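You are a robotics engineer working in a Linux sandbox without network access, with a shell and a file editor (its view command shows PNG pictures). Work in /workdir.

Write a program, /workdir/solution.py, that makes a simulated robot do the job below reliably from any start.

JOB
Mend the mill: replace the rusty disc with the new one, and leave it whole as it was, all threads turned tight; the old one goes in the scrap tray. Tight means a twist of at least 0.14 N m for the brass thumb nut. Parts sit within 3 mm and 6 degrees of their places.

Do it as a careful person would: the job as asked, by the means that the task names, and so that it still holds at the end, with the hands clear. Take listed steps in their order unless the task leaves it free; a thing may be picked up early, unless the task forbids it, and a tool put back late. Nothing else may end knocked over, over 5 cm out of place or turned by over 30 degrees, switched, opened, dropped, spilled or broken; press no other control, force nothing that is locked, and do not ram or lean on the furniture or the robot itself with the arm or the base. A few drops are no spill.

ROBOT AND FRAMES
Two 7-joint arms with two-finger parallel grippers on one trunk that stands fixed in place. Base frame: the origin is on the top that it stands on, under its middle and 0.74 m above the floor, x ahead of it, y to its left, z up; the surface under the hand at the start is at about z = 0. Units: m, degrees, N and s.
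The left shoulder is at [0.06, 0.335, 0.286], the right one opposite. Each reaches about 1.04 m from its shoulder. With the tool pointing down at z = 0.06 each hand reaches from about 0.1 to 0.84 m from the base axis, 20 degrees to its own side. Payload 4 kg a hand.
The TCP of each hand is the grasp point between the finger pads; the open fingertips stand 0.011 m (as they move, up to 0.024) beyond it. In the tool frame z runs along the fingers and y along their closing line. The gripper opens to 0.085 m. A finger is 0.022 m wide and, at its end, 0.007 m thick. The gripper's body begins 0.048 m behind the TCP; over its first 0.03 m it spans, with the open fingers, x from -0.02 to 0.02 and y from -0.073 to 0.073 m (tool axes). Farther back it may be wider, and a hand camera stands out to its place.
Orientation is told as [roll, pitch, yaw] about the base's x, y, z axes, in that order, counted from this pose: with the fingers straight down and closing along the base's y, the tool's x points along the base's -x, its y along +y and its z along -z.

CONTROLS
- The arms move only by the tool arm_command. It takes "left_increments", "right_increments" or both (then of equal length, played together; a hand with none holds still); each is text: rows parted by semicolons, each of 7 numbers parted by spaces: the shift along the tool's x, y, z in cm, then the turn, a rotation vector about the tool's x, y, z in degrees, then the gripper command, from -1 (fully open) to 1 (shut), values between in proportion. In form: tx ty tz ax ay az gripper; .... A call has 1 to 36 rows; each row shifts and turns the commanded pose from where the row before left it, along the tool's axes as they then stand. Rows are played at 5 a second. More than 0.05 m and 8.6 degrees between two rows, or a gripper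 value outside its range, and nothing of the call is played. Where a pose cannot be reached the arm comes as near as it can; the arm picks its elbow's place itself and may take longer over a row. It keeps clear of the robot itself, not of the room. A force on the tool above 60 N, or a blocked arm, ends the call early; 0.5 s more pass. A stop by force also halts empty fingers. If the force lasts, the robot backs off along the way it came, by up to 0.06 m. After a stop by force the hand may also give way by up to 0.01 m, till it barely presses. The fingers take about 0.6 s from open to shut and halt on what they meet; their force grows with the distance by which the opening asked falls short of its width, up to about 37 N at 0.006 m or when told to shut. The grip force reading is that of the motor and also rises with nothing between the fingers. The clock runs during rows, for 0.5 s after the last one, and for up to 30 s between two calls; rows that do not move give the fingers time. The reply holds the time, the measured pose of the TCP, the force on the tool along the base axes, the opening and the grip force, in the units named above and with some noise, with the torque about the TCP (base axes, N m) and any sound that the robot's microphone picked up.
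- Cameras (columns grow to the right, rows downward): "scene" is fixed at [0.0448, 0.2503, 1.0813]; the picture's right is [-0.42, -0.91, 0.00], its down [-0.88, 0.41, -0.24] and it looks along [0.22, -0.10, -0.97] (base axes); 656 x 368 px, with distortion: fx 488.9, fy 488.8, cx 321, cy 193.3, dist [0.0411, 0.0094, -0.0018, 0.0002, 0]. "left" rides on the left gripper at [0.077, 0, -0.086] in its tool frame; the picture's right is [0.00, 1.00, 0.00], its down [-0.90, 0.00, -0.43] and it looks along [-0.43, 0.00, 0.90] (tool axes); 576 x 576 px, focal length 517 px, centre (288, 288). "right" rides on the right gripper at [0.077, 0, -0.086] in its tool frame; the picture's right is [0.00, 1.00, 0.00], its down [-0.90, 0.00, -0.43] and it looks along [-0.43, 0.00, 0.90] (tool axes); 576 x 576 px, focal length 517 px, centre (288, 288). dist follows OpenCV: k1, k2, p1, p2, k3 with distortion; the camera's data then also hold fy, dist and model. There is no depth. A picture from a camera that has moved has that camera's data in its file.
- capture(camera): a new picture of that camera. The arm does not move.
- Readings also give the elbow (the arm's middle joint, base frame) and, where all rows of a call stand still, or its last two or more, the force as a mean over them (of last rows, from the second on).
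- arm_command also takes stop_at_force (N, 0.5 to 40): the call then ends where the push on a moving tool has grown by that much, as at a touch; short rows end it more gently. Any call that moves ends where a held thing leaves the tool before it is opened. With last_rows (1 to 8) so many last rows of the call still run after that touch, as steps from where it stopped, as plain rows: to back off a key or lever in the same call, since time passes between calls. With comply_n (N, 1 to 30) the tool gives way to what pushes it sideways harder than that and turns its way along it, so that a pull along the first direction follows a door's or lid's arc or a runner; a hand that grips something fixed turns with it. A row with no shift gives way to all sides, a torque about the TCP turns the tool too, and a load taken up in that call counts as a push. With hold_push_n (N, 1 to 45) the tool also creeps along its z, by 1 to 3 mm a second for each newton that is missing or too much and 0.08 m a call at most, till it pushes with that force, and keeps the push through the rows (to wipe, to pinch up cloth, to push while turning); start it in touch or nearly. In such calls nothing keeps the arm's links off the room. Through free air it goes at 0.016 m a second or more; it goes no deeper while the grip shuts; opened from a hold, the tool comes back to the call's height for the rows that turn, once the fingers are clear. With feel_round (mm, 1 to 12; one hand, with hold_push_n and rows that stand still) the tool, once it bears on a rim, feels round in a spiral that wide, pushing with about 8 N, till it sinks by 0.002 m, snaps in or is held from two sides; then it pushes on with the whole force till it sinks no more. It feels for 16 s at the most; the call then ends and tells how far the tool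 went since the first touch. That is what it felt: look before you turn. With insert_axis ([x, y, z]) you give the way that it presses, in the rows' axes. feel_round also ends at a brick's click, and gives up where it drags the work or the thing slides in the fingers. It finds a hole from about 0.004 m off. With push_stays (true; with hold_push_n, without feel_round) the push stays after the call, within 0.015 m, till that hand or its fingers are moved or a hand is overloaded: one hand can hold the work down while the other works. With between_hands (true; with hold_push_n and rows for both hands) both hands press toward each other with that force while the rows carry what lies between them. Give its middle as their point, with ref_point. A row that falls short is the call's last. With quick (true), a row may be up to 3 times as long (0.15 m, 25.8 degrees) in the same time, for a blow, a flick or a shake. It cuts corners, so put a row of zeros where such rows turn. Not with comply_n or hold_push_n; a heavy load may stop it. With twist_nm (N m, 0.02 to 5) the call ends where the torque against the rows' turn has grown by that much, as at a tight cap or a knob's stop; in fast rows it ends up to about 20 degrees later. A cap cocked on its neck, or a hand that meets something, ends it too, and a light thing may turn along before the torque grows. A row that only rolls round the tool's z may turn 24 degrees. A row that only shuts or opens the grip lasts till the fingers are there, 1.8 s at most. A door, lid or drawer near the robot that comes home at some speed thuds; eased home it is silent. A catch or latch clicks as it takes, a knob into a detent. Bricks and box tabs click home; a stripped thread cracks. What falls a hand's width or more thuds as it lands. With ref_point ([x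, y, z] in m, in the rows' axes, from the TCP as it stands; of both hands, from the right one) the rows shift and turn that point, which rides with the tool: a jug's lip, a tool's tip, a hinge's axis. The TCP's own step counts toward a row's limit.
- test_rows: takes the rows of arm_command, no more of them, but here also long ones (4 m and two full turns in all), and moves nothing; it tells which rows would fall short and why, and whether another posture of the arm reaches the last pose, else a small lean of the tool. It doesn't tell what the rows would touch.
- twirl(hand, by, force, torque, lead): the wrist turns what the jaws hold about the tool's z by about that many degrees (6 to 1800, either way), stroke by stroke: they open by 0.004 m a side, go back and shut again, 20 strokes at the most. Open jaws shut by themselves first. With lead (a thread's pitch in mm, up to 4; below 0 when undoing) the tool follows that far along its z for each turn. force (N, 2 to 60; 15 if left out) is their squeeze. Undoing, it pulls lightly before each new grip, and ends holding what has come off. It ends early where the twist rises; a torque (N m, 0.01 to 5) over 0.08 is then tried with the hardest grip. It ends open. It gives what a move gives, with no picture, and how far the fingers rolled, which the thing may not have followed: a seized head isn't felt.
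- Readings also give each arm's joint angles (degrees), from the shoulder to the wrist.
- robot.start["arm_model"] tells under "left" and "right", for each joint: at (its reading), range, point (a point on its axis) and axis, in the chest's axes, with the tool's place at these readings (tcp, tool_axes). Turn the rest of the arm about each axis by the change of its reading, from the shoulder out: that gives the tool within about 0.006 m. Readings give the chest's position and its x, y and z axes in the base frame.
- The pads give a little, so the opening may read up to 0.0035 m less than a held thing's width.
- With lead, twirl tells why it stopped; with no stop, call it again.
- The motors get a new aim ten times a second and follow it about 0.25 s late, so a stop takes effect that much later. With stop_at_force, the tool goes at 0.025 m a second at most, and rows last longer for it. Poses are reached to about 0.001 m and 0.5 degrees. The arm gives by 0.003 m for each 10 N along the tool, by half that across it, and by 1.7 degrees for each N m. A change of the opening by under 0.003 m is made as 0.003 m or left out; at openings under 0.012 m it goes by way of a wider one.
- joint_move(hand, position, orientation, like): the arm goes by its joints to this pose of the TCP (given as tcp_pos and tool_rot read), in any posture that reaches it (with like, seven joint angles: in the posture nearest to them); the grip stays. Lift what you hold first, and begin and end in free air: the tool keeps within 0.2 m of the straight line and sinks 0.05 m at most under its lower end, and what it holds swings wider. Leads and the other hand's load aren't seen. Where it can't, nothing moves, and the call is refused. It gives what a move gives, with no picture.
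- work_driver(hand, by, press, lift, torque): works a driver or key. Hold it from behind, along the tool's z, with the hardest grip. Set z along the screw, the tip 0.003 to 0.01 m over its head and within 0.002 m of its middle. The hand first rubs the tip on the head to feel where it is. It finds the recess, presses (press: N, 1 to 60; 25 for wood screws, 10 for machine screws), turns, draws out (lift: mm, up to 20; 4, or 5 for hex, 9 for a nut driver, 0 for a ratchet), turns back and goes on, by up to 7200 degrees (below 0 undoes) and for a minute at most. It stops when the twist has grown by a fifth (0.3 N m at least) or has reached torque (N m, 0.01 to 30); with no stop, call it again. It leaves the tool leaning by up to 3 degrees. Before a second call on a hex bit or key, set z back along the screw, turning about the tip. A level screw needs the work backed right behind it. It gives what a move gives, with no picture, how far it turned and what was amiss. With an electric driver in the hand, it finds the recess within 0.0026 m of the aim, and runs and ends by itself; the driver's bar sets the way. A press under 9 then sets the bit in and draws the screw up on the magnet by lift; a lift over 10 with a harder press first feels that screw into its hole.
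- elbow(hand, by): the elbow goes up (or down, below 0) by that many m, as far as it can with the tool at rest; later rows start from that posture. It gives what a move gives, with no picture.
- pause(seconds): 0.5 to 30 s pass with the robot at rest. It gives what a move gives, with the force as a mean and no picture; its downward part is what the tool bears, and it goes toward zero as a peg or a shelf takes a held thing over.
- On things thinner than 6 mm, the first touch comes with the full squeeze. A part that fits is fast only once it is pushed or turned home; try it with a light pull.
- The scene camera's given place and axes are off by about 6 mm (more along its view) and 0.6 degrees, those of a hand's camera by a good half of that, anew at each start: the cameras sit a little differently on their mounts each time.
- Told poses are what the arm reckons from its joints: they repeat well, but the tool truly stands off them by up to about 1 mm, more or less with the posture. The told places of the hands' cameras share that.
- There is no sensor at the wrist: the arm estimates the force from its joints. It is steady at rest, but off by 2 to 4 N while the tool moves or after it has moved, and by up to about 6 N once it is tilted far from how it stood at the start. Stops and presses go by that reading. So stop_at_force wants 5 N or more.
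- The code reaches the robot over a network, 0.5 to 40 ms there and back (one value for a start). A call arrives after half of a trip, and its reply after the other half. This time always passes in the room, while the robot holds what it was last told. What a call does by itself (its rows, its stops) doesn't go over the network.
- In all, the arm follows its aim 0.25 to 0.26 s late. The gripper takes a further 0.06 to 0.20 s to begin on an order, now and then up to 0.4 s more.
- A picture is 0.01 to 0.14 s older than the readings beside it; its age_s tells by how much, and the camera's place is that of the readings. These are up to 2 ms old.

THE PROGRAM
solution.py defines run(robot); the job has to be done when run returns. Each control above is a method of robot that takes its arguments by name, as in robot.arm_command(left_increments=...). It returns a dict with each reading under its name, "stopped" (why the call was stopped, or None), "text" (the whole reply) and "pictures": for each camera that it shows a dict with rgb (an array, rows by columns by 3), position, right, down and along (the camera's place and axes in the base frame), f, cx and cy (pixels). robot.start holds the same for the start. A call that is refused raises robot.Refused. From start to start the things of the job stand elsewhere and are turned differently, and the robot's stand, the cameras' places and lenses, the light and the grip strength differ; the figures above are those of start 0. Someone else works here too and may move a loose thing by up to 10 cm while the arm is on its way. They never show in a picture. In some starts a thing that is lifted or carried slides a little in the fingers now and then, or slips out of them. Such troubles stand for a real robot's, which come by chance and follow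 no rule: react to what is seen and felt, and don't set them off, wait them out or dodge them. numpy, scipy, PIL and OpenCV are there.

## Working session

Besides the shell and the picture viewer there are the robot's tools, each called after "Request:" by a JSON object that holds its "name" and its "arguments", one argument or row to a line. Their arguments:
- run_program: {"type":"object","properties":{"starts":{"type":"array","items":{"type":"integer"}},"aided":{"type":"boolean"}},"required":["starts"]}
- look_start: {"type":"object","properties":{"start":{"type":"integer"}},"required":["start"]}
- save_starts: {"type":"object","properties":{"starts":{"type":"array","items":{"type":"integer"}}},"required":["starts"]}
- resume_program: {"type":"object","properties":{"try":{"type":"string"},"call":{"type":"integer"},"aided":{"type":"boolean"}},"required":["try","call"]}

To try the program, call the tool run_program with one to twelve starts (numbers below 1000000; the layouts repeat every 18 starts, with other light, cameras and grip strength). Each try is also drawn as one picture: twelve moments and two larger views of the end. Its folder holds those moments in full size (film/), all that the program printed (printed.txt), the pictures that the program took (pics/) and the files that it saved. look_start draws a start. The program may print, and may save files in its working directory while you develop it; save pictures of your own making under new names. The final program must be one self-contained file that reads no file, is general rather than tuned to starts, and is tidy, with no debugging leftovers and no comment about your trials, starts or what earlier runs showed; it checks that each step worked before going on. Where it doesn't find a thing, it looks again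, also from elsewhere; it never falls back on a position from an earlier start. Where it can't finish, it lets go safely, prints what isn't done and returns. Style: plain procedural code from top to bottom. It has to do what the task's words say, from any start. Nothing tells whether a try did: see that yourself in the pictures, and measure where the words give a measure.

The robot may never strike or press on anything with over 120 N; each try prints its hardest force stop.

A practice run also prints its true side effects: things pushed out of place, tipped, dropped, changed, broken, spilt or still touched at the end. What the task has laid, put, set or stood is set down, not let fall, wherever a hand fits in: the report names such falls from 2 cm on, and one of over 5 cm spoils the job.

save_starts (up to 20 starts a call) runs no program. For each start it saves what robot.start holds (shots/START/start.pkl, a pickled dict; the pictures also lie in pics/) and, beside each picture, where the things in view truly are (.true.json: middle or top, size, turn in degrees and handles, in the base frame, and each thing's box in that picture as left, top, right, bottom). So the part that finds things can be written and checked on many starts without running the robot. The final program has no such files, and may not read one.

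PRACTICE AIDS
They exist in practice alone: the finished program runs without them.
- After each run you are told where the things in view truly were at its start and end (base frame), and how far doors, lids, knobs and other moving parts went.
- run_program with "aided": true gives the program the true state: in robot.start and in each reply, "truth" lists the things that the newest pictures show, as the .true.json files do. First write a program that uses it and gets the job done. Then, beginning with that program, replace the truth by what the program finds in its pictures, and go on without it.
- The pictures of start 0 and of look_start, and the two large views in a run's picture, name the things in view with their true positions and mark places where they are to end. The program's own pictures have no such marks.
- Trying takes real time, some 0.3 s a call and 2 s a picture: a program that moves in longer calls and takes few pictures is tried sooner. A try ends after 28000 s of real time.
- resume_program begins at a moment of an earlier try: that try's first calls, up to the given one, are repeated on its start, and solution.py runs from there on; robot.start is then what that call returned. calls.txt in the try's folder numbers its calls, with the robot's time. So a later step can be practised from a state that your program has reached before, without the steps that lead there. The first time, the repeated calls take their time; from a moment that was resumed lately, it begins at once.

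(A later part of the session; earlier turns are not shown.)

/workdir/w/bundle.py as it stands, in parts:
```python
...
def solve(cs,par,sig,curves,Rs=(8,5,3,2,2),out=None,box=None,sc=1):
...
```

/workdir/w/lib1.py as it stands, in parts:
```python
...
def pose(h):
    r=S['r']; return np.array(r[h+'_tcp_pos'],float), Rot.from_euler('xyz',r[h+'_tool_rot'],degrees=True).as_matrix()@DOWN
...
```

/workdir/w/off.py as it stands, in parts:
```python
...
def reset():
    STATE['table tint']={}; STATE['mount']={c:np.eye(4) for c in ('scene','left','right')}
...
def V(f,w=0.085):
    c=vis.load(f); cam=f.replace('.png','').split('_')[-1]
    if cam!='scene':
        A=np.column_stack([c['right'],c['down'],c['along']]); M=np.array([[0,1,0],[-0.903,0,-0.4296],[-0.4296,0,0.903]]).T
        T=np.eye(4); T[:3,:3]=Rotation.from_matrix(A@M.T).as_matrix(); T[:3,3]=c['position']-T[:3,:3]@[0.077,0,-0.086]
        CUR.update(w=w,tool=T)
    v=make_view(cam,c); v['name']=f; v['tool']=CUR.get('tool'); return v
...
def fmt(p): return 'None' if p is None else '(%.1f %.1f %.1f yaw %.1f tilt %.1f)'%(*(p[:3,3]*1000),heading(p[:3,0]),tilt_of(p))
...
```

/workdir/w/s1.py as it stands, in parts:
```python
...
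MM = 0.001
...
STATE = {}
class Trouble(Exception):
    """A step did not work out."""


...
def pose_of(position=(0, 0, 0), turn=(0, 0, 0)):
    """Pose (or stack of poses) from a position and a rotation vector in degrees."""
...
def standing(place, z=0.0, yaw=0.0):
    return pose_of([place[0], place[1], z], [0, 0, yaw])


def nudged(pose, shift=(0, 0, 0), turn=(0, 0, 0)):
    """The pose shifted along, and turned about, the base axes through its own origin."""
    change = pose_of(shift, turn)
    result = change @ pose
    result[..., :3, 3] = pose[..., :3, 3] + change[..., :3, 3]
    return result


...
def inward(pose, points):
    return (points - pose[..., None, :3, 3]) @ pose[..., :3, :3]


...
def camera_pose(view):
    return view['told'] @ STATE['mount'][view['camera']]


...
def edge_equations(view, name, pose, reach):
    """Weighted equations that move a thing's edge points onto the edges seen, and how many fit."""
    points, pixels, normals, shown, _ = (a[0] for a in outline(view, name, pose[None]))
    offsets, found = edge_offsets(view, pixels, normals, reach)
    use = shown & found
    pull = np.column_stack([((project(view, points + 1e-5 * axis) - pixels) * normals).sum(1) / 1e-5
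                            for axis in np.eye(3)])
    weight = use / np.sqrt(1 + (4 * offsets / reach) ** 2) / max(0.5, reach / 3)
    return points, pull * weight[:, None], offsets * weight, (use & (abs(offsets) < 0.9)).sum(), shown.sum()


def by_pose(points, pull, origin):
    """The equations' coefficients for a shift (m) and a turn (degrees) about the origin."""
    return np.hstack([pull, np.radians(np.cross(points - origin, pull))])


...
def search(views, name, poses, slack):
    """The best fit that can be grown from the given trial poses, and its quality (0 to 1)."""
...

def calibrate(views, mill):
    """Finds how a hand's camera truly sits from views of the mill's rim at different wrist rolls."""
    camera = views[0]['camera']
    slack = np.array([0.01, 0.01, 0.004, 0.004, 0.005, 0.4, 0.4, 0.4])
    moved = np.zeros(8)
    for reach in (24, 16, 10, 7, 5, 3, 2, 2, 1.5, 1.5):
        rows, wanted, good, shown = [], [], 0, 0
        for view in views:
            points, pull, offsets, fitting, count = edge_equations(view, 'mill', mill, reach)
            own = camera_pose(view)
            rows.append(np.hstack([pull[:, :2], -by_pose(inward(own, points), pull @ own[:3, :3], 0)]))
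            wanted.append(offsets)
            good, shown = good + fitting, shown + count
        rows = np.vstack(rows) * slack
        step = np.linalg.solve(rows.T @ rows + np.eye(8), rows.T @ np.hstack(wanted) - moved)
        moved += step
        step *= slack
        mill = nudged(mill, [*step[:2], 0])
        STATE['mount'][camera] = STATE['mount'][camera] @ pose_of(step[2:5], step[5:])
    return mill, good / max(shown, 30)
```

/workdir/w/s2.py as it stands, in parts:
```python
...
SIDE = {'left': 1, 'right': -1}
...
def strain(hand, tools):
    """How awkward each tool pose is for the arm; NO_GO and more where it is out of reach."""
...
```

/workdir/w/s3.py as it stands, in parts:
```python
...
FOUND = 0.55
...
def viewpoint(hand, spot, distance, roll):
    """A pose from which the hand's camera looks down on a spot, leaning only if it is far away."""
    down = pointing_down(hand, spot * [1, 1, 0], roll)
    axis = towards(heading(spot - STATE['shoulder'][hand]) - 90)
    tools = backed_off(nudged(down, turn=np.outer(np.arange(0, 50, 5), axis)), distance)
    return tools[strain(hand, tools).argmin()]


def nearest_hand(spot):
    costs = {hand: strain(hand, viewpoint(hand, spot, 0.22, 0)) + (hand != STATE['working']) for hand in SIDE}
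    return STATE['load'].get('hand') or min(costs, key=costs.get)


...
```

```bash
    """Ever more views of the whole table: the fixed camera's, then those of each hand."""
    view = look('scene')
    note_bare_table(view)
    yield [view]
    for x, y in ((0.33, -0.1), (0.33, 0.3), (0.55, -0.1), (0.25, -0.35)):
        spot = np.array([x, y, 0])
        yield look_round(nearest_hand(spot), spot, 0.36)


def glimpse(views, name):
    """Notes about where a thing is, if one of the views shows it."""
    pose, quality = max((find([view], name, (0.5, 0.05), 0.6) for view in views), key=lambda fit: fit[1])
    if quality > FOUND:
        remember(name, pose)
    return quality > FOUND


def examine_mill(hand):
    """Measures the mill's axis by its rim and its yaw by its handle; the first time also the camera."""
    spot = STATE['at']['mill'][:3, 3]
    views = look_round(hand, spot, 0.23)
    if hand not in STATE['calibrated']:
        pose, quality = search(views[1:2], 'mill', pose_of(grid_round(spot, 0.15, 0.006)), [0.005] * 3 + [0] * 3)
        if quality < FOUND or calibrate(views, standing(pose[:3, 3]))[1] < FOUND:
            STATE['mount'][hand] = np.eye(4)
            return False
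        STATE['calibrated'].add(hand)
    pose, quality = find(views, 'mill', spot, 0.15)
    if quality > FOUND:
        trials = nudged(pose, turn=np.outer(np.arange(0, 360, 2), UP))
        pose, quality = search(views, 'handle', trials, [0, 0, 0, 0, 0, 5])
    if quality > 0.3:
        remember('mill', pose)
    return quality > 0.3


def ready(hand):
    if hand not in STATE['calibrated'] and not examine_mill(hand):
        raise Trouble(f'the {hand} hand cannot make out the mill')


def examine(name):
    """Looks for a thing from close by, round the place where it was last."""
    for _ in range(3):
        spot = STATE['at'][name][:3, 3].copy()
        hand = nearest_hand(spot)
        if name == 'mill':
            found = examine_mill(hand)
        else:
            ready(hand)
            pose, quality = find(look_round(hand, spot, 0.16 + min(spot[2], 0.07)), name, spot, 0.15)
            found = quality > 0.4
            if found:
                remember(name, pose)
        if not found or apart(STATE['at'][name], pose_of(spot)) < 0.04:
            break
    return found


def locate(name):
    """Makes sure where a thing is: where it was last, else wherever it shows."""
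    if name not in STATE['sure']:
        if not examine(name) and not any(glimpse(views, name) and examine(name) for views in overviews()):
            raise Trouble(f'the {name} was not found')
        STATE['sure'].add(name)


def survey():
    """Finds everything that the job needs before anything is touched."""
    wanted = ['mill', 'new disc', 'tray', 'rest']
    for views in overviews():
        wanted = [name for name in wanted if not glimpse(views, name)]
        if not wanted:
            break
    else:
        raise Trouble(f'the {wanted[0]} was not found')
    locate('mill')
    mill, hand = STATE['at']['mill'], STATE['working']
    cross_over(hand, viewpoint(hand, mill[:3, 3], 0.21, 0))
    trials = mill @ pose_of(SEATS['crank']['mill'] * UP, np.outer(np.arange(0, 360, 2), UP))
    crank, quality = search([look(hand)], 'crank', trials, slack_on('crank', 'mill'))
    if quality < 0.4:
        raise Trouble('the crank was not found on the mill')
    STATE['crank yaw'] = wrapped(heading(crank[:3, 0]) - heading(mill[:3, 0]))
    STATE['at'].update({'crank': crank, 'nut': nudged(mill, NUT_TIGHT * UP),
                        'old disc': nudged(mill, SEATS['old disc']['mill'] * UP)})
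    STATE['sure'].update(['nut', 'crank', 'old disc'])


# ---------------------------------------------------------------- handling parts

PITCH = 0.00125
HALF_STROKE = 122
TCP_OVER_NUT = 0.029


def reach_for(hand, name, grip):
    """Brings the open fingers round a part, looking at it on the way and once they are there."""
    ready(hand)
    make_room(hand, STATE['at'][name])
    cross_over(hand, backed_off(STATE['at'][name] @ grip, 0.08))
    set_jaws(hand, OPEN)
    creep(hand, backed_off(STATE['at'][name] @ grip, 0.08))
    view = look(hand)
    if seat_of(name) in ('mill', 'rest'):
        expect(view, seat_of(name))
    expect(view, name, 0.25)
    creep(hand, STATE['at'][name] @ grip, 0.0015)
    expect(look(hand), name, 0.25)
    creep(hand, STATE['at'][name] @ grip, 0.0015)


def take_hold(hand, name):
    set_jaws(hand, HOLDS[name][0] - 0.01)
    if abs(opening_of(hand) - HOLDS[name][0] + 0.001) > 0.004:
        raise Trouble(f'the fingers did not get a proper hold of the {name}')
    STATE['load'] = {'hand': hand, 'name': name, 'held': np.linalg.inv(tool_pose(hand)) @ STATE['at'][name]}


def let_go(hand):
    STATE['load'] = {}
    set_jaws(hand, OPEN)


def over_nut(hand, roll, rise=0.0):
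    """The tool's pose for turning the nut on the spindle."""
    position = STATE['at']['mill'][:3, 3] + (STATE['at']['nut'][2, 3] + TCP_OVER_NUT + rise) * UP
    return pointing_down(hand, position, roll)


def reach_for_nut(roll):
    hand = min(SIDE, key=lambda hand: strain(hand, over_nut(hand, 0)))
    reach_for(hand, 'nut', np.linalg.inv(STATE['at']['nut']) @ over_nut(hand, roll))
    return hand


def watch_nut(hand):
    """Measures anew where the mill stands and how high the nut is on its thread."""
    view = look(hand)
    expect(view, 'mill')
    STATE['at']['nut'] = nudged(STATE['at']['mill'], STATE['at']['nut'][2, 3] * UP)
    expect(view, 'nut', 0.25)
    return STATE['at']['nut'][2, 3]


def unscrew():
    """Turns the nut off the spindle, stroke by stroke. Returns the hand that then holds it."""
    hand = reach_for_nut(-HALF_STROKE)
    for stroke in range(16):
        height = watch_nut(hand)
        arrive(hand, over_nut(hand, -HALF_STROKE), within=0.0015)
        rise = PITCH * 2 * HALF_STROKE / 360
        near_end = height + rise > SEATS['nut']['mill'] - 0.002 or stroke > 8
        turned = over_nut(hand, HALF_STROKE - 50, rise)
        pulled, lifted = (over_nut(hand, HALF_STROKE, rise + pull) for pull in (0.0018, 0.009))
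        back = over_nut(hand, HALF_STROKE, rise)
        pressed = [over_nut(hand, turn - HALF_STROKE, -0.003) for turn in (0, 30)]
        take_hold(hand, 'nut')
        # Pressing down keeps the mill from turning along while the nut is broken loose.
        stops = (pressed if stroke == 0 else []) + ([turned, pulled, back] if near_end else [back])
        if not play(hand, way(hand, stops, 0.001)):
            raise Trouble('the nut does not turn')
        if near_end and move(hand, lifted, 0.001, stop_at_force=6) and track(look(hand), 'mill'):
            return hand
        move(hand, back, 0.002)
        let_go(hand)
        STATE['at']['nut'] = nudged(STATE['at']['mill'], min(height + rise, SEATS['nut']['mill']) * UP)
        arrive(hand, over_nut(hand, -HALF_STROKE))
    raise Trouble('the nut does not come off')


def pick_up(name, base):
    """Takes a part in a grip that suits where it goes next. Returns that base, or a stop on the way."""
    if name == 'nut' and seat_of('nut') == 'mill':
        unscrew()
        return base
    hand, grip, stop = plan_move(name, base)
    reach_for(hand, name, grip)
    take_hold(hand, name)
    return stop


def set_down(base):
    """Sets the part in the hand down on a base, lets go of it and backs off."""
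    hand, name = STATE['load']['hand'], STATE['load']['name']
    top = 0.0 if base == 'table' else SHAPES[base]['skin'][:, 2].max()

    def best_place():
        grip = np.linalg.inv(STATE['load']['held'])
        poses, costs = easiest(hand, *places(name, base), grip[None], obstacles(without=name))
        if costs[0] >= NO_GO:
            raise Trouble(f'the {name} cannot be set on the {base} in this grip')
        return poses[0]

    def tool_for(pose):
        return pose @ np.linalg.inv(STATE['load']['held'])

    cross_over(hand, STATE['aim'][hand])
    look(hand)
    place = best_place()
    make_room(hand, place)
    cross_over(hand, tool_for(place))
    for attempt in range(5):
        view = look(hand)
        if base != 'table':
            before = STATE['at'][base]
            expect(view, base)
            place = STATE['at'][base] @ np.linalg.inv(before) @ place
        aside = towards(120 * attempt) * (0.0012 if attempt > 1 else 0)
        entry = nudged(place, aside + (max(top - place[2, 3], 0) + 0.005) * UP)
        creep(hand, tool_for(entry), 0.0009)
        move(hand, tool_for(nudged(place, aside - 0.004 * UP)), 0.003, stop_at_force=6)
        if STATE['at'][name][2, 3] - place[2, 3] < 0.0022:
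            break
        cross_over(hand, tool_for(place))
    else:
        raise Trouble(f'the {name} does not go onto the {base}')
    let_go(hand)
    STATE['at'][name] = place
    creep(hand, backed_off(STATE['aim'][hand], 0.08))
    view = look(hand)
    if base == 'mill':
        expect(view, 'mill')
    if not track(view, name):
        STATE['sure'].discard(name)


def recover(name, trouble):
    """After a mishap: gets the hand empty and clear, and distrusts what may have moved."""
    print(f'Trying again: {trouble}.')
    hand = STATE['working']
    if load_of(hand):
        return
    STATE['sure'] -= {name, 'mill'}
    set_jaws(hand, OPEN)
    move(hand, backed_off(STATE['aim'][hand], 0.06), 0.005, stop_at_force=10)


def bring(name, base):
    """Moves a part onto a base or the table, and sees that it sits there."""
    for _ in range(10):
        try:
            for thing in ('mill', base):
                if thing != 'table':
                    locate(thing)
            stop = base
            if not STATE['load']:
                locate(name)
                stop = pick_up(name, base)
            set_down(stop)
            locate(name)
            if seat_of(name) == base:
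                return
        except Trouble as trouble:
            recover(name, trouble)
    raise Trouble(f'the {name} could not be put on the {base}')


def twirl(hand, by, torque):
    """Turns the nut down; tells whether it came up against that torque."""
    STATE['reply'] = STATE['robot'].twirl(hand=hand, by=by, lead=PITCH / MM, torque=torque)
    STATE['aim'][hand], STATE['jaws'][hand] = tool_pose(hand), opening_of(hand)
    return 'rose to the torque' in (STATE['reply']['stopped'] or '')


def tighten():
    """Runs the nut down its thread and turns it tight."""
    hand = reach_for_nut(60)
    for _ in range(12):
        tight = twirl(hand, 360, 0.2)
        set_jaws(hand, OPEN)
        down = watch_nut(hand) < NUT_TIGHT + 0.0015
        arrive(hand, over_nut(hand, 60), within=0.0015)
        if tight and down and twirl(hand, 30, 0.25):
            set_jaws(hand, OPEN)
            creep(hand, backed_off(STATE['aim'][hand], 0.08))
            return
    raise Trouble('the nut does not get tight')


# ---------------------------------------------------------------- the job

def begin(robot):
    start = robot.start
    STATE.update({'robot': robot, 'reply': start, 'at': {}, 'sure': set(), 'load': {}, 'working': None,
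                  'calibrated': set(), 'table tint': {}, 'bare': np.zeros(TABLE_GRID.shape[:2], bool),
                  'mount': {camera: np.eye(4) for camera in ('scene', *SIDE)}})
    STATE['aim'] = {hand: tool_pose(hand) for hand in SIDE}
    STATE['jaws'] = {hand: min(opening_of(hand), WIDE) for hand in SIDE}
    STATE['shoulder'] = {hand: np.add(start['chest position'], start['arm_model'][hand]['point'][1])
                         for hand in SIDE}


def run(robot):
    begin(robot)
    try:
        survey()
        bring('nut', 'table')
        bring('crank', 'rest')
        bring('old disc', 'tray')
        bring('new disc', 'mill')
        STATE['sure'].discard('mill')
        bring('crank', 'mill')
        bring('nut', 'mill')
        tighten()
        park(STATE['working'], STATE['at']['mill'])
        print('The mill is mended.')
    except Trouble as trouble:
        print(f'Not finished: {trouble}.')
E
sed -i 's/^from scipy.spatial.transform import Rotation/from scipy.spatial import cKDTree\nfrom scipy.spatial.transform import Rotation/' w/s1.py
sed -i 's/    return np.vstack(\[outward(pose, SHAPES\[name\]\[.skin.\]) for name, pose in STATE\[.at.\].items()/    return np.vstack([np.zeros((1, 3))] + [outward(pose, SHAPES[name]["skin"]) for name, pose in STATE["at"].items()/' w/s2.py
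cat > w/dbg.py <<'E'


# ======================= practice logging (not part of the solution)
import time as _time, traceback as _tb
_T = {}; _NAMES = {'food mill bowl': 'mill', 'new disc': 'new disc', 'mill crank': 'crank', 'brass thumb nut': 'nut', 'rusty disc': 'old disc', 'scrap tray': 'tray', 'crank rest': 'rest'}
_D = {'depth': 0, 'n': 0, 'robot': None}
def _f(p):
    if isinstance(p, np.ndarray) and p.shape == (4, 4): return '(%.1f %.1f %.1f y%.1f t%.1f)' % (*(p[:3, 3] * 1000), heading(p[:3, 0]), tilt_of(p))
    if isinstance(p, np.ndarray): return str(np.round(p, 3)) if p.size < 7 else 'arr%s' % (p.shape,)
    if isinstance(p, dict): return 'view'
    if isinstance(p, (list, tuple)): return '[' + ' '.join(_f(q) for q in p[:7]) + ']'
    if isinstance(p, (float, np.floating)): return '%.3g' % p
    return str(p)
def _log(*a): print('%6.1f' % STATE.get('reply', {}).get('t', 0), '  ' * _D['depth'] + ' '.join(str(x) for x in a), flush=True)
def _tr(name):
    t = _T.get(name)
    return '' if not t else 'TRUE c(%.0f %.0f %.0f) y%s t%s z%s' % (*(np.array(t['centre']) * 1000), t['yaw'], t['tilt'], t['foot_top_z'])
def _wrap(fn, enter=False, after=None):
    g = globals()[fn]
    def w(*a, **k):
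        if enter: _log('>', fn, _f(a), k or '')
        _D['depth'] += enter; t0 = _time.process_time()
        try: r = g(*a, **k)
        finally: _D['depth'] -= enter
        dt = _time.process_time() - t0
        if not enter or r is not None: _log('<' if enter else '-', fn, '' if enter else _f(a), '=', _f(r), after(*a) if after else '', '%.1fs' % dt if dt > 1.5 else '')
        return r
    globals()[fn] = w
class _Robot:
    def __init__(s, r): s.r = r; s.start = r.start; s.Refused = r.Refused
    def __getattr__(s, n):
        def call(**k):
            if n == 'arm_command' and 'hook' in _D: _D['hook'](s.r, k)
            r = getattr(s.r, n)(**k); _D['n'] += 1
            for t in r.get('truth', []):
                if 'centre' in t and t['name'] in _NAMES: _T[_NAMES[t['name']]] = t
            if n == 'capture': _log('[%d] picture' % _D['n'], k['camera'])
            elif n == 'test_rows':
                if 'every row' not in r['text']: _log('[%d] test_rows' % _D['n'], r['text'][:300].replace('\n', ' | '))
            else:
                h = k.get('hand') or [x for x in SIDE if x + '_increments' in k][0]
                ex = [l[:110] for l in r['text'].split('\n') if not l.startswith(('left_', 'right_', 'chest', 't:')) and 'joints allow' not in l and not l.startswith('truth')]
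                print('%6.1f' % r['t'], '  ' * _D['depth'] + '[%d]' % _D['n'], n[:5], h[0], len(k.get(h + '_increments', '').split(';')), {a: b for a, b in k.items() if 'incr' not in a and a != 'hand'} or '', np.round(np.array(r[h + '_tcp_pos']) * 1000, 1).tolist(), r[h + '_tool_rot'], 'F', r[h + '_contact_force'], 'w', r[h + '_grip_width'], 'q', [int(q) for q in r[h + '_joint angles']], ex or '', flush=True)
            return r
        return call
for _n in ('survey', 'bring', 'locate', 'examine', 'examine_mill', 'pick_up', 'unscrew', 'reach_for', 'set_down', 'tighten', 'plan_move', 'park', 'recover', 'glimpse'): _wrap(_n, True)
_wrap('find', after=lambda v, n, *a: _tr(n))
_wrap('calibrate', after=lambda v, m: '%s %s' % (np.round(STATE['mount'][v[0]['camera']][:3, 3] * 1000, 2), np.round(Rotation.from_matrix(STATE['mount'][v[0]['camera']][:3, :3]).as_rotvec(degrees=True), 2)))
_refine, _search = refine, search
def refine(v, n, *a):
    r = _refine(v, n, *a); _D['q'] = _D.get('q', []) + ['%.2f' % r[1]]; return r
def search(v, n, *a):
    q = _D.get('q', []); r = _search(v, n, *a); _D['q'] = q + ['s%.2f' % r[1]]
    if n == 'handle': _log('handle', _f(r), _tr('mill'))
    return r
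def _qs(): return 'q ' + ' '.join(_D.get('q', []))
for _n, _a in (('track', lambda v, n, *a: _f(STATE['at'][n]) + ' ' + _qs() + ' ' + _tr(n)), ('measure_load', lambda v, n: _f(STATE['at'][n]) + ' held' + _f(STATE['load']['held']) + ' ' + _qs() + ' ' + _tr(n))):
    def _mk(g):
        def w(*a):
            _D['q'] = []; return g(*a)
        return w
    globals()[_n] = _mk(globals()[_n]); _wrap(_n, after=_a)
_run = run
def run(robot):
    try: _run(_Robot(robot))
    except Exception: print(_tb.format_exc())
E
cat > w/build.sh <<'E'
#!/bin/bash
# build.sh [extra files...] : solution.py = program + extras
cd /workdir; cat w/s1.py w/s2.py w/s3.py "$@" > solution.py; python3 -c "import ast;ast.parse(open('solution.py').read())" && python3 -c "exec(open('solution.py').read())" && wc -l solution.py
E
chmod +x w/build.sh; w/build.sh w/dbg.py; grep -n "np.zeros((1, 3))" -A2 w/s2.py
```

```text
1234 solution.py
145:    return np.vstack([np.zeros((1, 3))] + [outward(pose, SHAPES[name]["skin"]) for name, pose in STATE["at"].items()
146-                      if name != without])
147-
```

Request:
{"name": "run_program", "arguments": {
  "starts": [0],
  "aided": true
}}

```text
start 0: the program ran to its end; ended at 882 s after 465 calls; force stops 0; side effects: none; picture: runs/014_start0/film.png
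truly, at the start (base frame, m): food mill bowl middle [0.274, 0.275, 0.059], turned -95.0 degrees; new disc middle [0.348, 0.004, 0.025], turned 13.0 degrees; mill crank middle [0.264, 0.218, 0.098], turned -95.0 degrees; brass thumb nut middle [0.265, 0.231, 0.116], turned -95.0 degrees; rusty disc middle [0.265, 0.231, 0.075], turned -95.0 degrees; scrap tray top [0.31, -0.18, 0.004], turned -90.0 degrees; crank rest middle [0.32, 0.495, 0.03], turned -90.0 degrees; leaflet middle [0.596, 0.288, 0.133], turned -98.0 degrees; scrap tray middle [0.31, -0.18, 0.011], turned -90.0 degrees
truly, at the end (base frame, m): food mill bowl middle [0.274, 0.275, 0.059], turned -95.0 degrees; new disc middle [0.348, 0.004, 0.025], turned 13.0 degrees; mill crank middle [0.264, 0.218, 0.098], turned -95.0 degrees; brass thumb nut middle [0.265, 0.231, 0.116], turned -95.0 degrees; rusty disc middle [0.265, 0.231, 0.075], turned -95.0 degrees; scrap tray top [0.31, -0.18, 0.004], turned -90.0 degrees; crank rest middle [0.32, 0.495, 0.03], turned -90.0 degrees
 -100.9, 359.5] [0.0, 0.2, -44.3] F [2.4, -0.9, -0.3] w 0.0851 q [-138, -37, -134, 50, -26, 100, 128] ['stops so far: 1']
 857.0     [453] picture right
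 860.6     [454] arm_c r 15  [550.0, -99.9, 359.3] [-0.1, 0.0, -154.5] F [1.6, 0.2, -1.0] w 0.0851 q [-132, -42, -112, 50, -40, 105, 25] ['stops so far: 1']
 860.6     [455] picture right
 864.2     [456] arm_c r 15  [549.6, -100.8, 359.9] [0.0, 0.1, 95.7] F [1.0, -0.3, -0.9] w 0.0851 q [-130, -48, -97, 50, -52, 110, -79] ['stops so far: 1']
 864.2     [457] picture right
 864.2     > glimpse [[view view view] mill] 
 864.2       - find [[view] mill [0.5 0.05] 0.6] = [(772.5 -305.7 0.0 y0.0 t0.0) 0.075] TRUE c(274 275 59) y-95.0 t0 z[0.0, 0.118] 
 864.2       - find [[view] mill [0.5 0.05] 0.6] = [(457.1 -395.5 0.0 y0.0 t0.0) 0.191] TRUE c(274 275 59) y-95.0 t0 z[0.0, 0.118] 
 864.2       - find [[view] mill [0.5 0.05] 0.6] = [(559.6 115.4 0.0 y0.0 t0.0) 0.181] TRUE c(274 275 59) y-95.0 t0 z[0.0, 0.118] 
 864.2     < glimpse  = False  
 869.4     [458] arm_c r 17  [250.0, -350.2, 359.4] [0.1, -0.1, 65.1] F [3.0, -0.9, -1.3] w 0.0851 q [-90, -31, -40, 109, -20, 95, -62] ['stops so far: 1']
 869.4     [459] picture right
 873.0     [460] arm_c r 15  [250.0, -350.0, 360.0] [-0.1, -0.1, 175.2] F [1.4, 0.2, -0.8] w 0.0851 q [-49, -19, -26, 109, -8, 88, 20] ['stops so far: 1']
 873.0     [461] picture right
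 876.5     [462] arm_c r 15  [250.0, -349.8, 359.6] [0.1, -0.2, -75.1] F [3.1, -0.3, -0.4] w 0.0851 q [-19, -17, -8, 110, -2, 86, 116] ['stops so far: 1']
 876.5     [463] picture right
 876.5     > glimpse [[view view view] mill] 
 876.5       - find [[view] mill [0.5 0.05] 0.6] = [(494.7 53.9 0.0 y0.0 t0.0) 0.382] TRUE c(274 275 59) y-95.0 t0 z[0.0, 0.118] 
 876.5       - find [[view] mill [0.5 0.05] 0.6] = [(-88.6 -415.8 0.0 y0.0 t0.0) 0.1] TRUE c(274 275 59) y-95.0 t0 z[0.0, 0.118] 
 876.5       - find [[view] mill [0.5 0.05] 0.6] = [(358.0 -547.7 0.0 y0.0 t0.0) 0.0688] TRUE c(274 275 59) y-95.0 t0 z[0.0, 0.118] 
 876.5     < glimpse  = False  
 876.5   > recover [nut the mill was not found] 
Trying again: the mill was not found.
 878.6     [464] arm_c r 1  [250.0, -349.9, 359.7] [0.1, -0.2, -75.2] F [3.0, -0.3, -0.2] w 0.0423 q [-19, -17, -8, 110, -2, 86, 116] ['stops so far: 1']
 881.8     [465] arm_c r 13 {'stop_at_force': 10} [249.5, -350.1, 420.3] [0.1, -0.2, -75.2] F [1.7, -0.4, -0.6] w 0.0423 q [-18, -16, -7, 99, -2, 97, 115] ['stops so far: 1']
Not finished: the nut could not be put on the table.
```

```bash
cd /workdir; head -100 runs/014_start0/printed.txt | cut -c1-220
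```

```text
   0.0 > survey [] 
   0.0   [1] picture scene
   0.0   > glimpse [[view] mill] 
   0.0     - find [[view] mill [0.5 0.05] 0.6] = [(268.2 224.9 0.0 y0.0 t0.0) 0.963] TRUE c(274 275 59) y-95.0 t0 z[0.0, 0.118] 
   0.0   < glimpse  = True  
   0.0   > glimpse [[view] new disc] 
   0.0     - find [[view] new disc [0.5 0.05] 0.6] = [(352.0 -0.2 0.0 y0.0 t0.0) 0.802] TRUE c(348 4 25) y13.0 t0 z[0.0, 0.05] 
   0.0   < glimpse  = True  
   0.0   > glimpse [[view] tray] 
   0.0     - find [[view] tray [0.5 0.05] 0.6] = [(315.4 -179.9 0.0 y-179.9 t0.0) 0.929] TRUE c(310 -180 11) y-90.0 t0 z[0.0, 0.022] 
   0.0   < glimpse  = True  
   0.0   > glimpse [[view] rest] 
   0.0     - find [[view] rest [0.5 0.05] 0.6] = [None 0] TRUE c(320 495 30) y-90.0 t0 z[0.0, 0.06] 
   0.0   < glimpse  = False  
   0.0   > park [right (330.0 -100.0 0.0 y0.0 t0.0)] 
   7.7     [2] arm_c r 25  [334.4, -406.8, 330.1] [-0.1, -0.2, 165.1] F [1.9, 0.2, 0.6] w 0.0851 q [14, -4, 27, 105, 1, 78, -1] 
  13.1   [3] arm_c l 24  [329.7, -99.9, 360.2] [0.0, 0.1, -128.1] F [-2.0, 0.9, -0.1] w 0.0851 q [46, 29, -21, 60, 10, 92, -117] 
  13.1   [4] picture left
  16.6   [5] arm_c l 15  [330.3, -99.9, 359.4] [-0.1, 0.1, 121.7] F [0.7, 1.2, 0.5] w 0.0851 q [35, 33, -45, 59, 23, 94, -15] 
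  16.6   [6] picture left
  20.2   [7] arm_c l 15  [330.5, -99.8, 359.3] [0.2, 0.2, 12.0] F [-1.8, 1.2, 0.9] w 0.0851 q [28, 41, -70, 59, 39, 101, 83] 
  20.2   [8] picture left
  20.2   > glimpse [[view view view] rest] 
  20.2     - find [[view] rest [0.5 0.05] 0.6] = [None 0] TRUE c(320 495 30) y-90.0 t0 z[0.0, 0.06] 
  20.2     - find [[view] rest [0.5 0.05] 0.6] = [(253.5 490.3 0.0 y-87.6 t0.0) 0.3] TRUE c(320 495 30) y-90.0 t0 z[0.0, 0.06] 
  20.2     - find [[view] rest [0.5 0.05] 0.6] = [None 0] TRUE c(320 495 30) y-90.0 t0 z[0.0, 0.06] 
  20.2   < glimpse  = False  
  24.6   [9] arm_c l 17  [329.7, 300.1, 359.8] [0.2, 0.0, 62.4] F [-1.4, -0.1, -1.0] w 0.0851 q [-73, 26, -112, 100, 24, 90, 76] 
  24.6   [10] picture left
  28.1   [11] arm_c l 15  [329.7, 300.1, 359.9] [0.0, -0.1, 172.5] F [-0.7, 0.4, -0.6] w 0.0851 q [-108, 8, -120, 100, 7, 83, -6] 
  28.1   [12] picture left
  31.7   [13] arm_c l 15  [330.0, 300.4, 360.0] [0.2, 0.1, -77.4] F [-1.4, -0.3, -1.1] w 0.0851 q [-122, 6, -131, 101, 5, 83, -112] 
  31.7   [14] picture left
  31.7   > glimpse [[view view view] rest] 
  31.7     - find [[view] rest [0.5 0.05] 0.6] = [(319.6 491.5 0.0 y-90.5 t0.0) 0.75] TRUE c(320 495 30) y-90.0 t0 z[0.0, 0.06] 
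  31.7     - find [[view] rest [0.5 0.05] 0.6] = [(322.8 492.8 0.0 y90.0 t0.0) 0.714] TRUE c(320 495 30) y-90.0 t0 z[0.0, 0.06] 
  31.7     - find [[view] rest [0.5 0.05] 0.6] = [None 0] TRUE c(320 495 30) y-90.0 t0 z[0.0, 0.06] 
  31.7   < glimpse  = True  
  31.7   > locate [mill] 
  31.7     > examine [mill] 
  31.7       > examine_mill [left] 
  34.4         [15] arm_c l 8  [268.5, 225.2, 230.0] [0.1, 0.1, -97.6] F [0.9, 0.3, 1.5] w 0.0851 q [-114, 4, -139, 125, 3, 58, -109] 
  34.4         [16] picture left
  38.0         [17] arm_c l 15  [268.4, 225.2, 229.7] [0.0, 0.0, 151.8] F [-1.6, -0.8, 1.8] w 0.0851 q [-103, 5, -129, 125, 4, 58, 0] 
  38.0         [18] picture left
  41.6         [19] arm_c l 15  [268.8, 225.1, 230.0] [0.0, 0.0, 42.2] F [-0.9, 1.4, -2.0] w 0.0851 q [-91, 6, -119, 125, 6, 58, 106] 
  41.6         [20] picture left
  41.6         - calibrate [[view view view] (265.9 230.8 0.0 y0.0 t0.0)] = [(265.0 230.5 0.0 y0.0 t0.0) 0.981] [ 1.45  1.78 -3.14] [-0.14 -0.21  0.15] 
  41.6         - find [[view view view] mill [0.268 0.225 0.   ] 0.15] = [(265.0 230.5 0.0 y0.0 t0.0) 0.981] TRUE c(274 275 59) y-95.0 t0 z[0.0, 0.118] 
  41.6         handle [(265.0 230.5 0.0 y-96.1 t0.0) 0.594] TRUE c(274 275 59) y-95.0 t0 z[0.0, 0.118]
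  41.6       < examine_mill  = True  
  41.6     < examine  = True  
  46.3   [21] arm_c l 15  [264.9, 230.8, 209.4] [-0.1, 0.1, 153.0] F [-1.7, 2.7, 2.1] w 0.0851 q [-103, 3, -127, 128, 3, 53, 1] 
  46.3   [22] picture left
  46.3 > bring [nut table] 
  46.3   > locate [mill] 
  46.3   > locate [nut] 
  46.3   > pick_up [nut table] 
  46.3     > unscrew [] 
  46.3       > reach_for [right nut (0.0 0.0 29.0 y44.4 t180.0)] 
  46.3         > examine_mill [right] 
  46.3           > park [left (265.0 230.5 0.0 y0.0 t0.0)] 
  50.2             [23] arm_c l 15  [257.3, 533.2, 329.9] [0.0, -0.1, -134.9] F [0.1, 1.4, -1.6] w 0.0851 q [-130, 17, -103, 103, 17, 80, -20] 
  56.1           [24] arm_c r 27  [264.7, 229.6, 230.0] [-0.1, 0.0, 140.4] F [1.3, 0.5, 0.6] w 0.0851 q [68, 42, -2, 57, 1, 79, -110] 
  56.1           [25] picture right
  59.7           [26] arm_c r 15  [265.0, 230.0, 229.9] [0.0, 0.0, -109.6] F [1.1, -0.1, 0.8] w 0.0851 q [58, 45, -25, 56, 18, 81, -10] 
  59.7           [27] picture right
  63.3           [28] arm_c r 15  [265.3, 230.8, 229.7] [0.1, -0.4, 0.4] F [1.1, 0.2, 0.2] w 0.0851 q [51, 50, -48, 56, 35, 86, 90] 
  63.3           [29] picture right
  63.3           - calibrate [[view view view] (261.0 226.4 0.0 y0.0 t0.0)] = [(261.6 226.8 0.0 y0.0 t0.0) 0.434] [-0.14  3.59 -4.48] [0.47 0.11 0.05] 
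  63.3         < examine_mill  = False  
  63.3   > recover [nut the right hand cannot make out the mill] 
Trying again: the right hand cannot make out the mill.
  64.7     [30] arm_c r 1  [265.3, 230.8, 229.7] [0.1, -0.4, 0.3] F [1.0, 0.0, 0.3] w 0.042 q [51, 50, -48, 56, 35, 86, 90] 
  67.9     [31] arm_c r 13 {'stop_at_force': 10} [265.0, 230.3, 290.2] [0.1, -0.4, 0.3] F [1.1, -0.3, 0.0] w 0.042 q [53, 48, -48, 46, 34, 95, 93] 
  67.9   > locate [mill] 
  67.9     > examine [mill] 
  67.9       > examine_mill [right] 
  69.0         [32] arm_c r 1  [264.6, 230.2, 289.7] [-0.3, -0.2, 0.4] F [1.2, 0.0, 0.2] w 0.0847 q [54, 48, -48, 46, 34, 95, 93] 
  70.3         [33] arm_c r 4  [264.9, 230.2, 229.8] [-0.3, -0.2, 0.4] F [2.3, 0.0, 1.1] w 0.0847 q [51, 51, -49, 55, 36, 87, 90] 
  70.3         [34] picture right
  73.9         [35] arm_c r 15  [265.4, 230.6, 230.4] [0.1, 0.1, -109.6] F [1.0, 0.1, 0.7] w 0.0847 q [58, 45, -27, 56, 19, 81, -10] 
  73.9         [36] picture right
  77.5         [37] arm_c r 15  [265.0, 230.7, 230.1] [-0.2, -0.1, 140.6] F [0.6, -0.1, 0.2] w 0.0847 q [69, 42, -1, 57, 1, 79, -109] 
  77.5         [38] picture right
  77.5         - calibrate [[view view view] (261.1 226.4 0.0 y0.0 t0.0)] = [(261.6 226.8 0.0 y0.0 t0.0) 0.424] [-0.42  3.47 -4.61] [0.43 0.16 0.05] 
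  77.5       < examine_mill  = False  
  77.5     < examine  = False  
  77.5     [39] picture scene
  77.5     > glimpse [[view] mill] 
  77.5       - find [[view] mill [0.5 0.05] 0.6] = [(269.5 224.9 0.0 y0.0 t0.0) 0.556] TRUE c(274 275 59) y-95.0 t0 z[0.0, 0.118] 
  77.5     < glimpse  = True  
  77.5     > examine [mill] 
  77.5       > examine_mill [right] 
  79.6         [40] arm_c r 2  [269.3, 224.6, 229.9] [-0.2, -0.1, 139.8] F [1.8, 0.9, 0.2] w 0.0847 q [68, 42, -1, 58, 1, 79, -110] 
  79.6         [41] picture right
  83.2         [42] arm_c r 15  [269.1, 224.5, 229.6] [0.1, -0.1, -110.2] F [1.5, 0.4, 0.1] w 0.0847 q [57, 45, -26, 57, 18, 81, -10] 
  83.2         [43] picture right
  86.8         [44] arm_c r 15  [269.3, 224.9, 230.0] [0.0, 0.0, -0.3] F [1.0, -0.4, 0.0] w 0.0847 q [49, 50, -49, 56, 36, 86, 90] 
  86.8         [45] picture right
```

```bash
cd /workdir; python3 - <<'E'
def rep(f,a,b):
    s=open(f).read(); assert s.count(a)==1,(s.count(a),a); open(f,'w').write(s.replace(a,b))
s=open('w/s1.py').read()
i=s.index('def calibrate(')
s=s[:i]+'''def fit_mount(views, mill, mount):
    """Fits how a hand's camera sits, from a first guess, to views of the mill's rim at different rolls."""
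    slack = np.array([0.01, 0.01, 0.004, 0.004, 0.005, 0.4, 0.4, 0.4])
    moved = np.zeros(8)
    for reach in (16, 10, 7, 5, 3, 2, 2, 1.5, 1.5):
        STATE['mount'][views[0]['camera']] = mount
        rows, wanted, good, shown = [], [], 0, 0
        for view in views:
            points, pull, offsets, fitting, count = edge_equations(view, 'mill', mill, reach)
            own = camera_pose(view)
            rows.append(np.hstack([pull[:, :2], -by_pose(inward(own, points), pull @ own[:3, :3], 0)]))
            wanted.append(offsets)
            good, shown = good + fitting, shown + count
        rows = np.vstack(rows) * slack
        step = np.linalg.solve(rows.T @ rows + np.eye(8), rows.T @ np.hstack(wanted) - moved)
        moved += step
        step *= slack
        mill = nudged(mill, [*step[:2], 0])
        mount = mount @ pose_of(step[2:5], step[5:])
    return mount, good / max(shown, 30)


def calibrate(views, trials):
    """Finds how a hand's camera truly sits; trials are poses of the mill. Tells whether that worked."""
    camera, fits = views[0]['camera'], [(np.eye(4), 0.6)]
    for forward in (0, -4, 4, -8, 8, -12, 12):
        STATE['mount'][camera] = mount = pose_of([0, 0, forward * MM])
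        mill = search(views, 'mill', trials, [0.005, 0.005, 0, 0, 0, 0])[0]
        if mill is not None:
            fits.append(fit_mount(views, mill, mount))
        if fits[-1][1] > 0.9:
            break
    STATE['mount'][camera], quality = max(fits, key=lambda fit: fit[1])
    return quality > 0.6
'''
open('w/s1.py','w').write(s)
rep('w/s1.py','''    """A step did not work out."""
''','''    """A step did not work out, but can be tried again."""


class Stuck(Exception):
    """The job cannot be finished."""
''')
rep('w/s3.py','''        pose, quality = search(views[1:2], 'mill', pose_of(grid_round(spot, 0.15, 0.006)), [0.005] * 3 + [0] * 3)
        if quality < FOUND or calibrate(views, standing(pose[:3, 3]))[1] < FOUND:
            STATE['mount'][hand] = np.eye(4)
            return False
''','''        if not calibrate(views, pose_of(grid_round(spot, 0.15, 0.006))):
            return False
''')
rep('w/s3.py',"((0.33, -0.1), (0.33, 0.3), (0.55, -0.1), (0.25, -0.35))","((0.33, 0.3), (0.33, -0.1), (0.6, -0.1), (0.25, -0.35))")
rep('w/s3.py',"""    costs = {hand: strain(hand, viewpoint(hand, spot, 0.22, 0)) + (hand != STATE['working']) for hand in SIDE}
""","""    costs = {hand: np.linalg.norm((spot - STATE['shoulder'][hand])[:2]) + 0.35 * (hand != STATE['working'])
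             + strain(hand, viewpoint(hand, spot, 0.22, 0)) for hand in SIDE}
""")
rep('w/s3.py',"raise Trouble(f'the {name} was not found')","raise Stuck(f'the {name} was not found')")
rep('w/s3.py',"raise Trouble(f'the {wanted[0]} was not found')","raise Stuck(f'the {wanted[0]} was not found')")
rep('w/s3.py',"raise Trouble(f'the {name} could not be put on the {base}')","raise Stuck(f'the {name} could not be put on the {base}')")
rep('w/s3.py',"    except Trouble as trouble:\n        print(f'Not","    except (Trouble, Stuck) as trouble:\n        print(f'Not")
E
cat > w/t4.py <<'E'
exec(open('/workdir/w/off.py').read())
def grid_round(middle, reach, step, heights=(0.0,)):
    line = np.arange(-reach, reach, step)
    return np.stack(np.meshgrid(middle[0] + line, middle[1] + line, heights), -1).reshape(-1, 3)
import glob
_f=fit_mount
def fit_mount(*a):
    r=_f(*a); print('  ',np.round(r[0][:3,3]*1000,2),np.round(Rotation.from_matrix(r[0][:3,:3]).as_rotvec(degrees=True),2),r[1]); return r
fs=sorted(glob.glob('runs/014_start0/pics/*_right.png')); print(fs[:7])
for ff in (fs[:3],fs[3:6],fs[6:9]):
    vs=[V(f) for f in ff]; t0=time.time(); print(calibrate(vs,pose_of(grid_round([.268,.225],.15,.006))),time.time()-t0)
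E
python3 w/t4.py; w/build.sh w/dbg.py; sed -i "s/_wrap('calibrate'.*/_wrap('calibrate', after=lambda v, m: '%s %s' % (np.round(STATE['mount'][v[0]['camera']][:3, 3] * 1000, 2), np.round(Rotation.from_matrix(STATE['mount'][v[0]['camera']][:3, :3]).as_rotvec(degrees=True), 2)))/" w/dbg.py
```

```text
['runs/014_start0/pics/000_right.png', 'runs/014_start0/pics/033_right.png', 'runs/014_start0/pics/035_right.png', 'runs/014_start0/pics/038_right.png', 'runs/014_start0/pics/044_right.png', 'runs/014_start0/pics/046_right.png', 'runs/014_start0/pics/049_right.png']
   [ 7.47 -3.46 -5.47] [-0.23 -1.29 -0.06] 0.6811594202898551
   [-0.25  3.23 -4.47] [ 0.49  0.01 -0.04] 0.5714285714285714
   [-0.33  1.16  4.24] [ 0.37  0.03 -0.02] 0.3130699088145897
   [ 2.85 -0.73 -6.24] [ 0.42 -0.29  0.28] 0.9742120343839542
True 2.5077948570251465
   [ 0.98 -1.04 -6.59] [0.29 0.14 0.08] 0.9479166666666666
True 0.7502806186676025
   [-0.23 -0.98 -6.42] [ 0.38  0.61 -1.39] 0.976890756302521
True 0.6792004108428955
1251 solution.py
```

```bash
cd /workdir; sed -i 's|    weight = use / np.sqrt(1 + (4 \* offsets / reach) \*\* 2) / max(0.5, reach / 3)|    weight = use / np.sqrt(1 + (4 * offsets / reach) ** 2) / max(1.5, reach)|' w/s1.py; grep -n "weight = use" w/s1.py; sed -i 's/for ff in (fs\[:3\],fs\[3:6\],fs\[6:9\])/for ff in (fs[1:4],fs[4:7],fs[7:10],sorted(glob.glob("runs\/014_start0\/pics\/*_left.png"))[7:10])/' w/t4.py; python3 w/t4.py; python3 w/t2.py;  w/build.sh w/dbg.py
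```

```text
332:    weight = use / np.sqrt(1 + (4 * offsets / reach) ** 2) / max(1.5, reach)
['runs/014_start0/pics/000_right.png', 'runs/014_start0/pics/033_right.png', 'runs/014_start0/pics/035_right.png', 'runs/014_start0/pics/038_right.png', 'runs/014_start0/pics/044_right.png', 'runs/014_start0/pics/046_right.png', 'runs/014_start0/pics/049_right.png']
   [ 0.43 -1.23 -2.43] [-0.11  0.06  0.02] 0.24680851063829787
   [-0.01  1.85 -4.52] [ 0.25 -0.09 -0.04] 0.4475374732334047
   [-0.34  0.18  4.1 ] [0.07 0.09 0.05] 0.25820568927789933
   [ 1.7  -0.91 -6.36] [ 0.36  0.02 -0.01] 0.9645833333333333
True 2.656317949295044
   [ 0.31 -0.55 -0.18] [-0.    0.05  0.02] 0.24520255863539445
   [ 0.31  1.8  -4.75] [ 0.22 -0.09 -0.05] 0.43162393162393164
   [0.01 0.37 4.04] [0.07 0.07 0.04] 0.2838427947598253
   [ 1.32 -1.14 -6.55] [0.31 0.06 0.  ] 0.9645833333333333
True 2.5437240600585938
   [ 0.61 -1.37 -3.02] [0.07 0.03 0.01] 0.31049250535331907
   [-0.13  1.88 -4.82] [ 0.23 -0.08 -0.04] 0.4485776805251641
   [-0.5  -0.03  4.07] [0.04 0.11 0.06] 0.2610619469026549
   [ 1.2  -1.27 -6.43] [0.28 0.11 0.03] 0.9746300211416491
True 2.553306818008423
   [ 0.97  1.82 -3.14] [-0.13 -0.08 -0.02] 0.978494623655914
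True 0.6972653865814209
(264.2 230.0 -4.2 yaw 0.0 tilt 0.0) 0.9612903225806452
1251 solution.pyTraceback (most recent call last):
  File "/workdir/w/t2.py", line 7, in <module>
    p[2,3]=0; p,q=calibrate(vs,p); m=STATE['mount']['left']; print(fmt(p),q,np.round(m[:3,3]*1000,2),np.round(Rotation.from_matrix(m[:3,:3]).as_rotvec(degrees=True),2))
                  ~~~~~~~~~^^^^^^
  File "<string>", line 405, in calibrate
  File "<string>", line 359, in search
  File "<string>", line 287, in colour_match
  File "<string>", line 229, in sample
cv2.error: OpenCV(4.12.0) /io/opencv/modules/imgproc/src/imgwarp.cpp:1821: error: (-215:Assertion failed) ((map1.type() == CV_32FC2 || map1.type() == CV_16SC2) && map2.empty()) || (map1.type() == CV_32FC1 && map2.type() == CV_32FC1) in function 'remap'
```

```bash
cd /workdir; python3 - <<'E'
def rep(f,a,b):
    s=open(f).read(); assert s.count(a)==1,(s.count(a),a); open(f,'w').write(s.replace(a,b))
s=open('w/s1.py').read()
i=s.index('def fit_mount(')
s=s[:i]+'''def calibrate(views, trials):
    """Finds how a hand's camera truly sits from views of the mill's rim at different wrist rolls.

    trials are trial poses of the mill. Tells whether the views agree in the end.
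    """
    camera = views[0]['camera']
    seen = [search([view], 'mill', trials, [0.005, 0.005, 0.005, 0, 0, 0])[0] for view in views]
    if any(pose is None for pose in seen):
        return False
    rows = np.vstack([np.hstack([np.eye(3, 2), -view['told'][:3, :3]]) for view in views])
    first = np.linalg.lstsq(rows, np.hstack([pose[:3, 3] for pose in seen]), rcond=None)[0]
    mill, STATE['mount'][camera] = standing(first), pose_of(first[2:])

    slack = np.array([0.01, 0.01, 0.004, 0.004, 0.005, 0.4, 0.4, 0.4])
    moved = np.zeros(8)
    for reach in (7, 5, 3, 2, 2, 1.5, 1.5):
        rows, wanted, good, shown = [], [], 0, 0
        for view in views:
            points, pull, offsets, fitting, count = edge_equations(view, 'mill', mill, reach)
            own = camera_pose(view)
            rows.append(np.hstack([pull[:, :2], -by_pose(inward(own, points), pull @ own[:3, :3], 0)]))
            wanted.append(offsets)
            good, shown = good + fitting, shown + count
        rows = np.vstack(rows) * slack
        step = np.linalg.solve(rows.T @ rows + np.eye(8), rows.T @ np.hstack(wanted) - moved)
        moved += step
        step *= slack
        mill = nudged(mill, [*step[:2], 0])
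        STATE['mount'][camera] = STATE['mount'][camera] @ pose_of(step[2:5], step[5:])
    agreed = good > 0.65 * max(shown, 100)
    if not agreed:
        STATE['mount'][camera] = np.eye(4)
    return agreed
'''
open('w/s1.py','w').write(s)
rep('w/s3.py',"pose_of(grid_round(spot, 0.15, 0.006))","pose_of(grid_round(spot, 0.12, 0.006, np.arange(-0.012, 0.013, 0.004)))")
E
cat > w/t4.py <<'E'
exec(open('/workdir/w/off.py').read())
def grid_round(middle, reach, step, heights=(0.0,)):
    line = np.arange(-reach, reach, step)
    return np.stack(np.meshgrid(middle[0] + line, middle[1] + line, heights), -1).reshape(-1, 3)
fs=sorted(glob.glob('runs/014_start0/pics/*_right.png'))
for ff in (fs[1:4],fs[4:7],fs[7:10],sorted(glob.glob("runs/014_start0/pics/*_left.png"))[7:10]):
    reset(); vs=[V(f) for f in ff]; t0=time.time(); ok=calibrate(vs,pose_of(grid_round([.268,.225],.12,.006,np.arange(-0.012, 0.013, 0.004)))); m=STATE['mount'][vs[0]['camera']]
    print(ok,time.time()-t0,np.round(m[:3,3]*1000,2),np.round(Rotation.from_matrix(m[:3,:3]).as_rotvec(degrees=True),2)); p,q=search(vs,'mill',pose_of(grid_round([.268,.225],.12,.006)),[.005,.005,0,0,0,0]); print(fmt(p),q)
E
python3 w/t4.py; w/build.sh w/dbg.py
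```

```text
True 1.1230809688568115 [ 1.82 -1.06 -6.35] [ 0.33 -0.01 -0.  ]
(264.3 230.6 0.0 yaw 0.0 tilt 0.0) 0.9625
True 1.0048871040344238 [ 1.43 -1.28 -6.55] [0.28 0.03 0.01]
(264.2 230.6 0.0 yaw 0.0 tilt 0.0) 0.9645833333333333
True 1.0351312160491943 [ 1.31 -1.38 -6.43] [0.26 0.08 0.04]
(264.3 230.5 0.0 yaw 0.0 tilt 0.0) 0.9746300211416491
True 0.9995744228363037 [ 1.    1.98 -3.14] [-0.1  -0.09 -0.02]
(265.0 230.5 0.0 yaw 0.0 tilt 0.0) 0.9741935483870968
1250 solution.py
```

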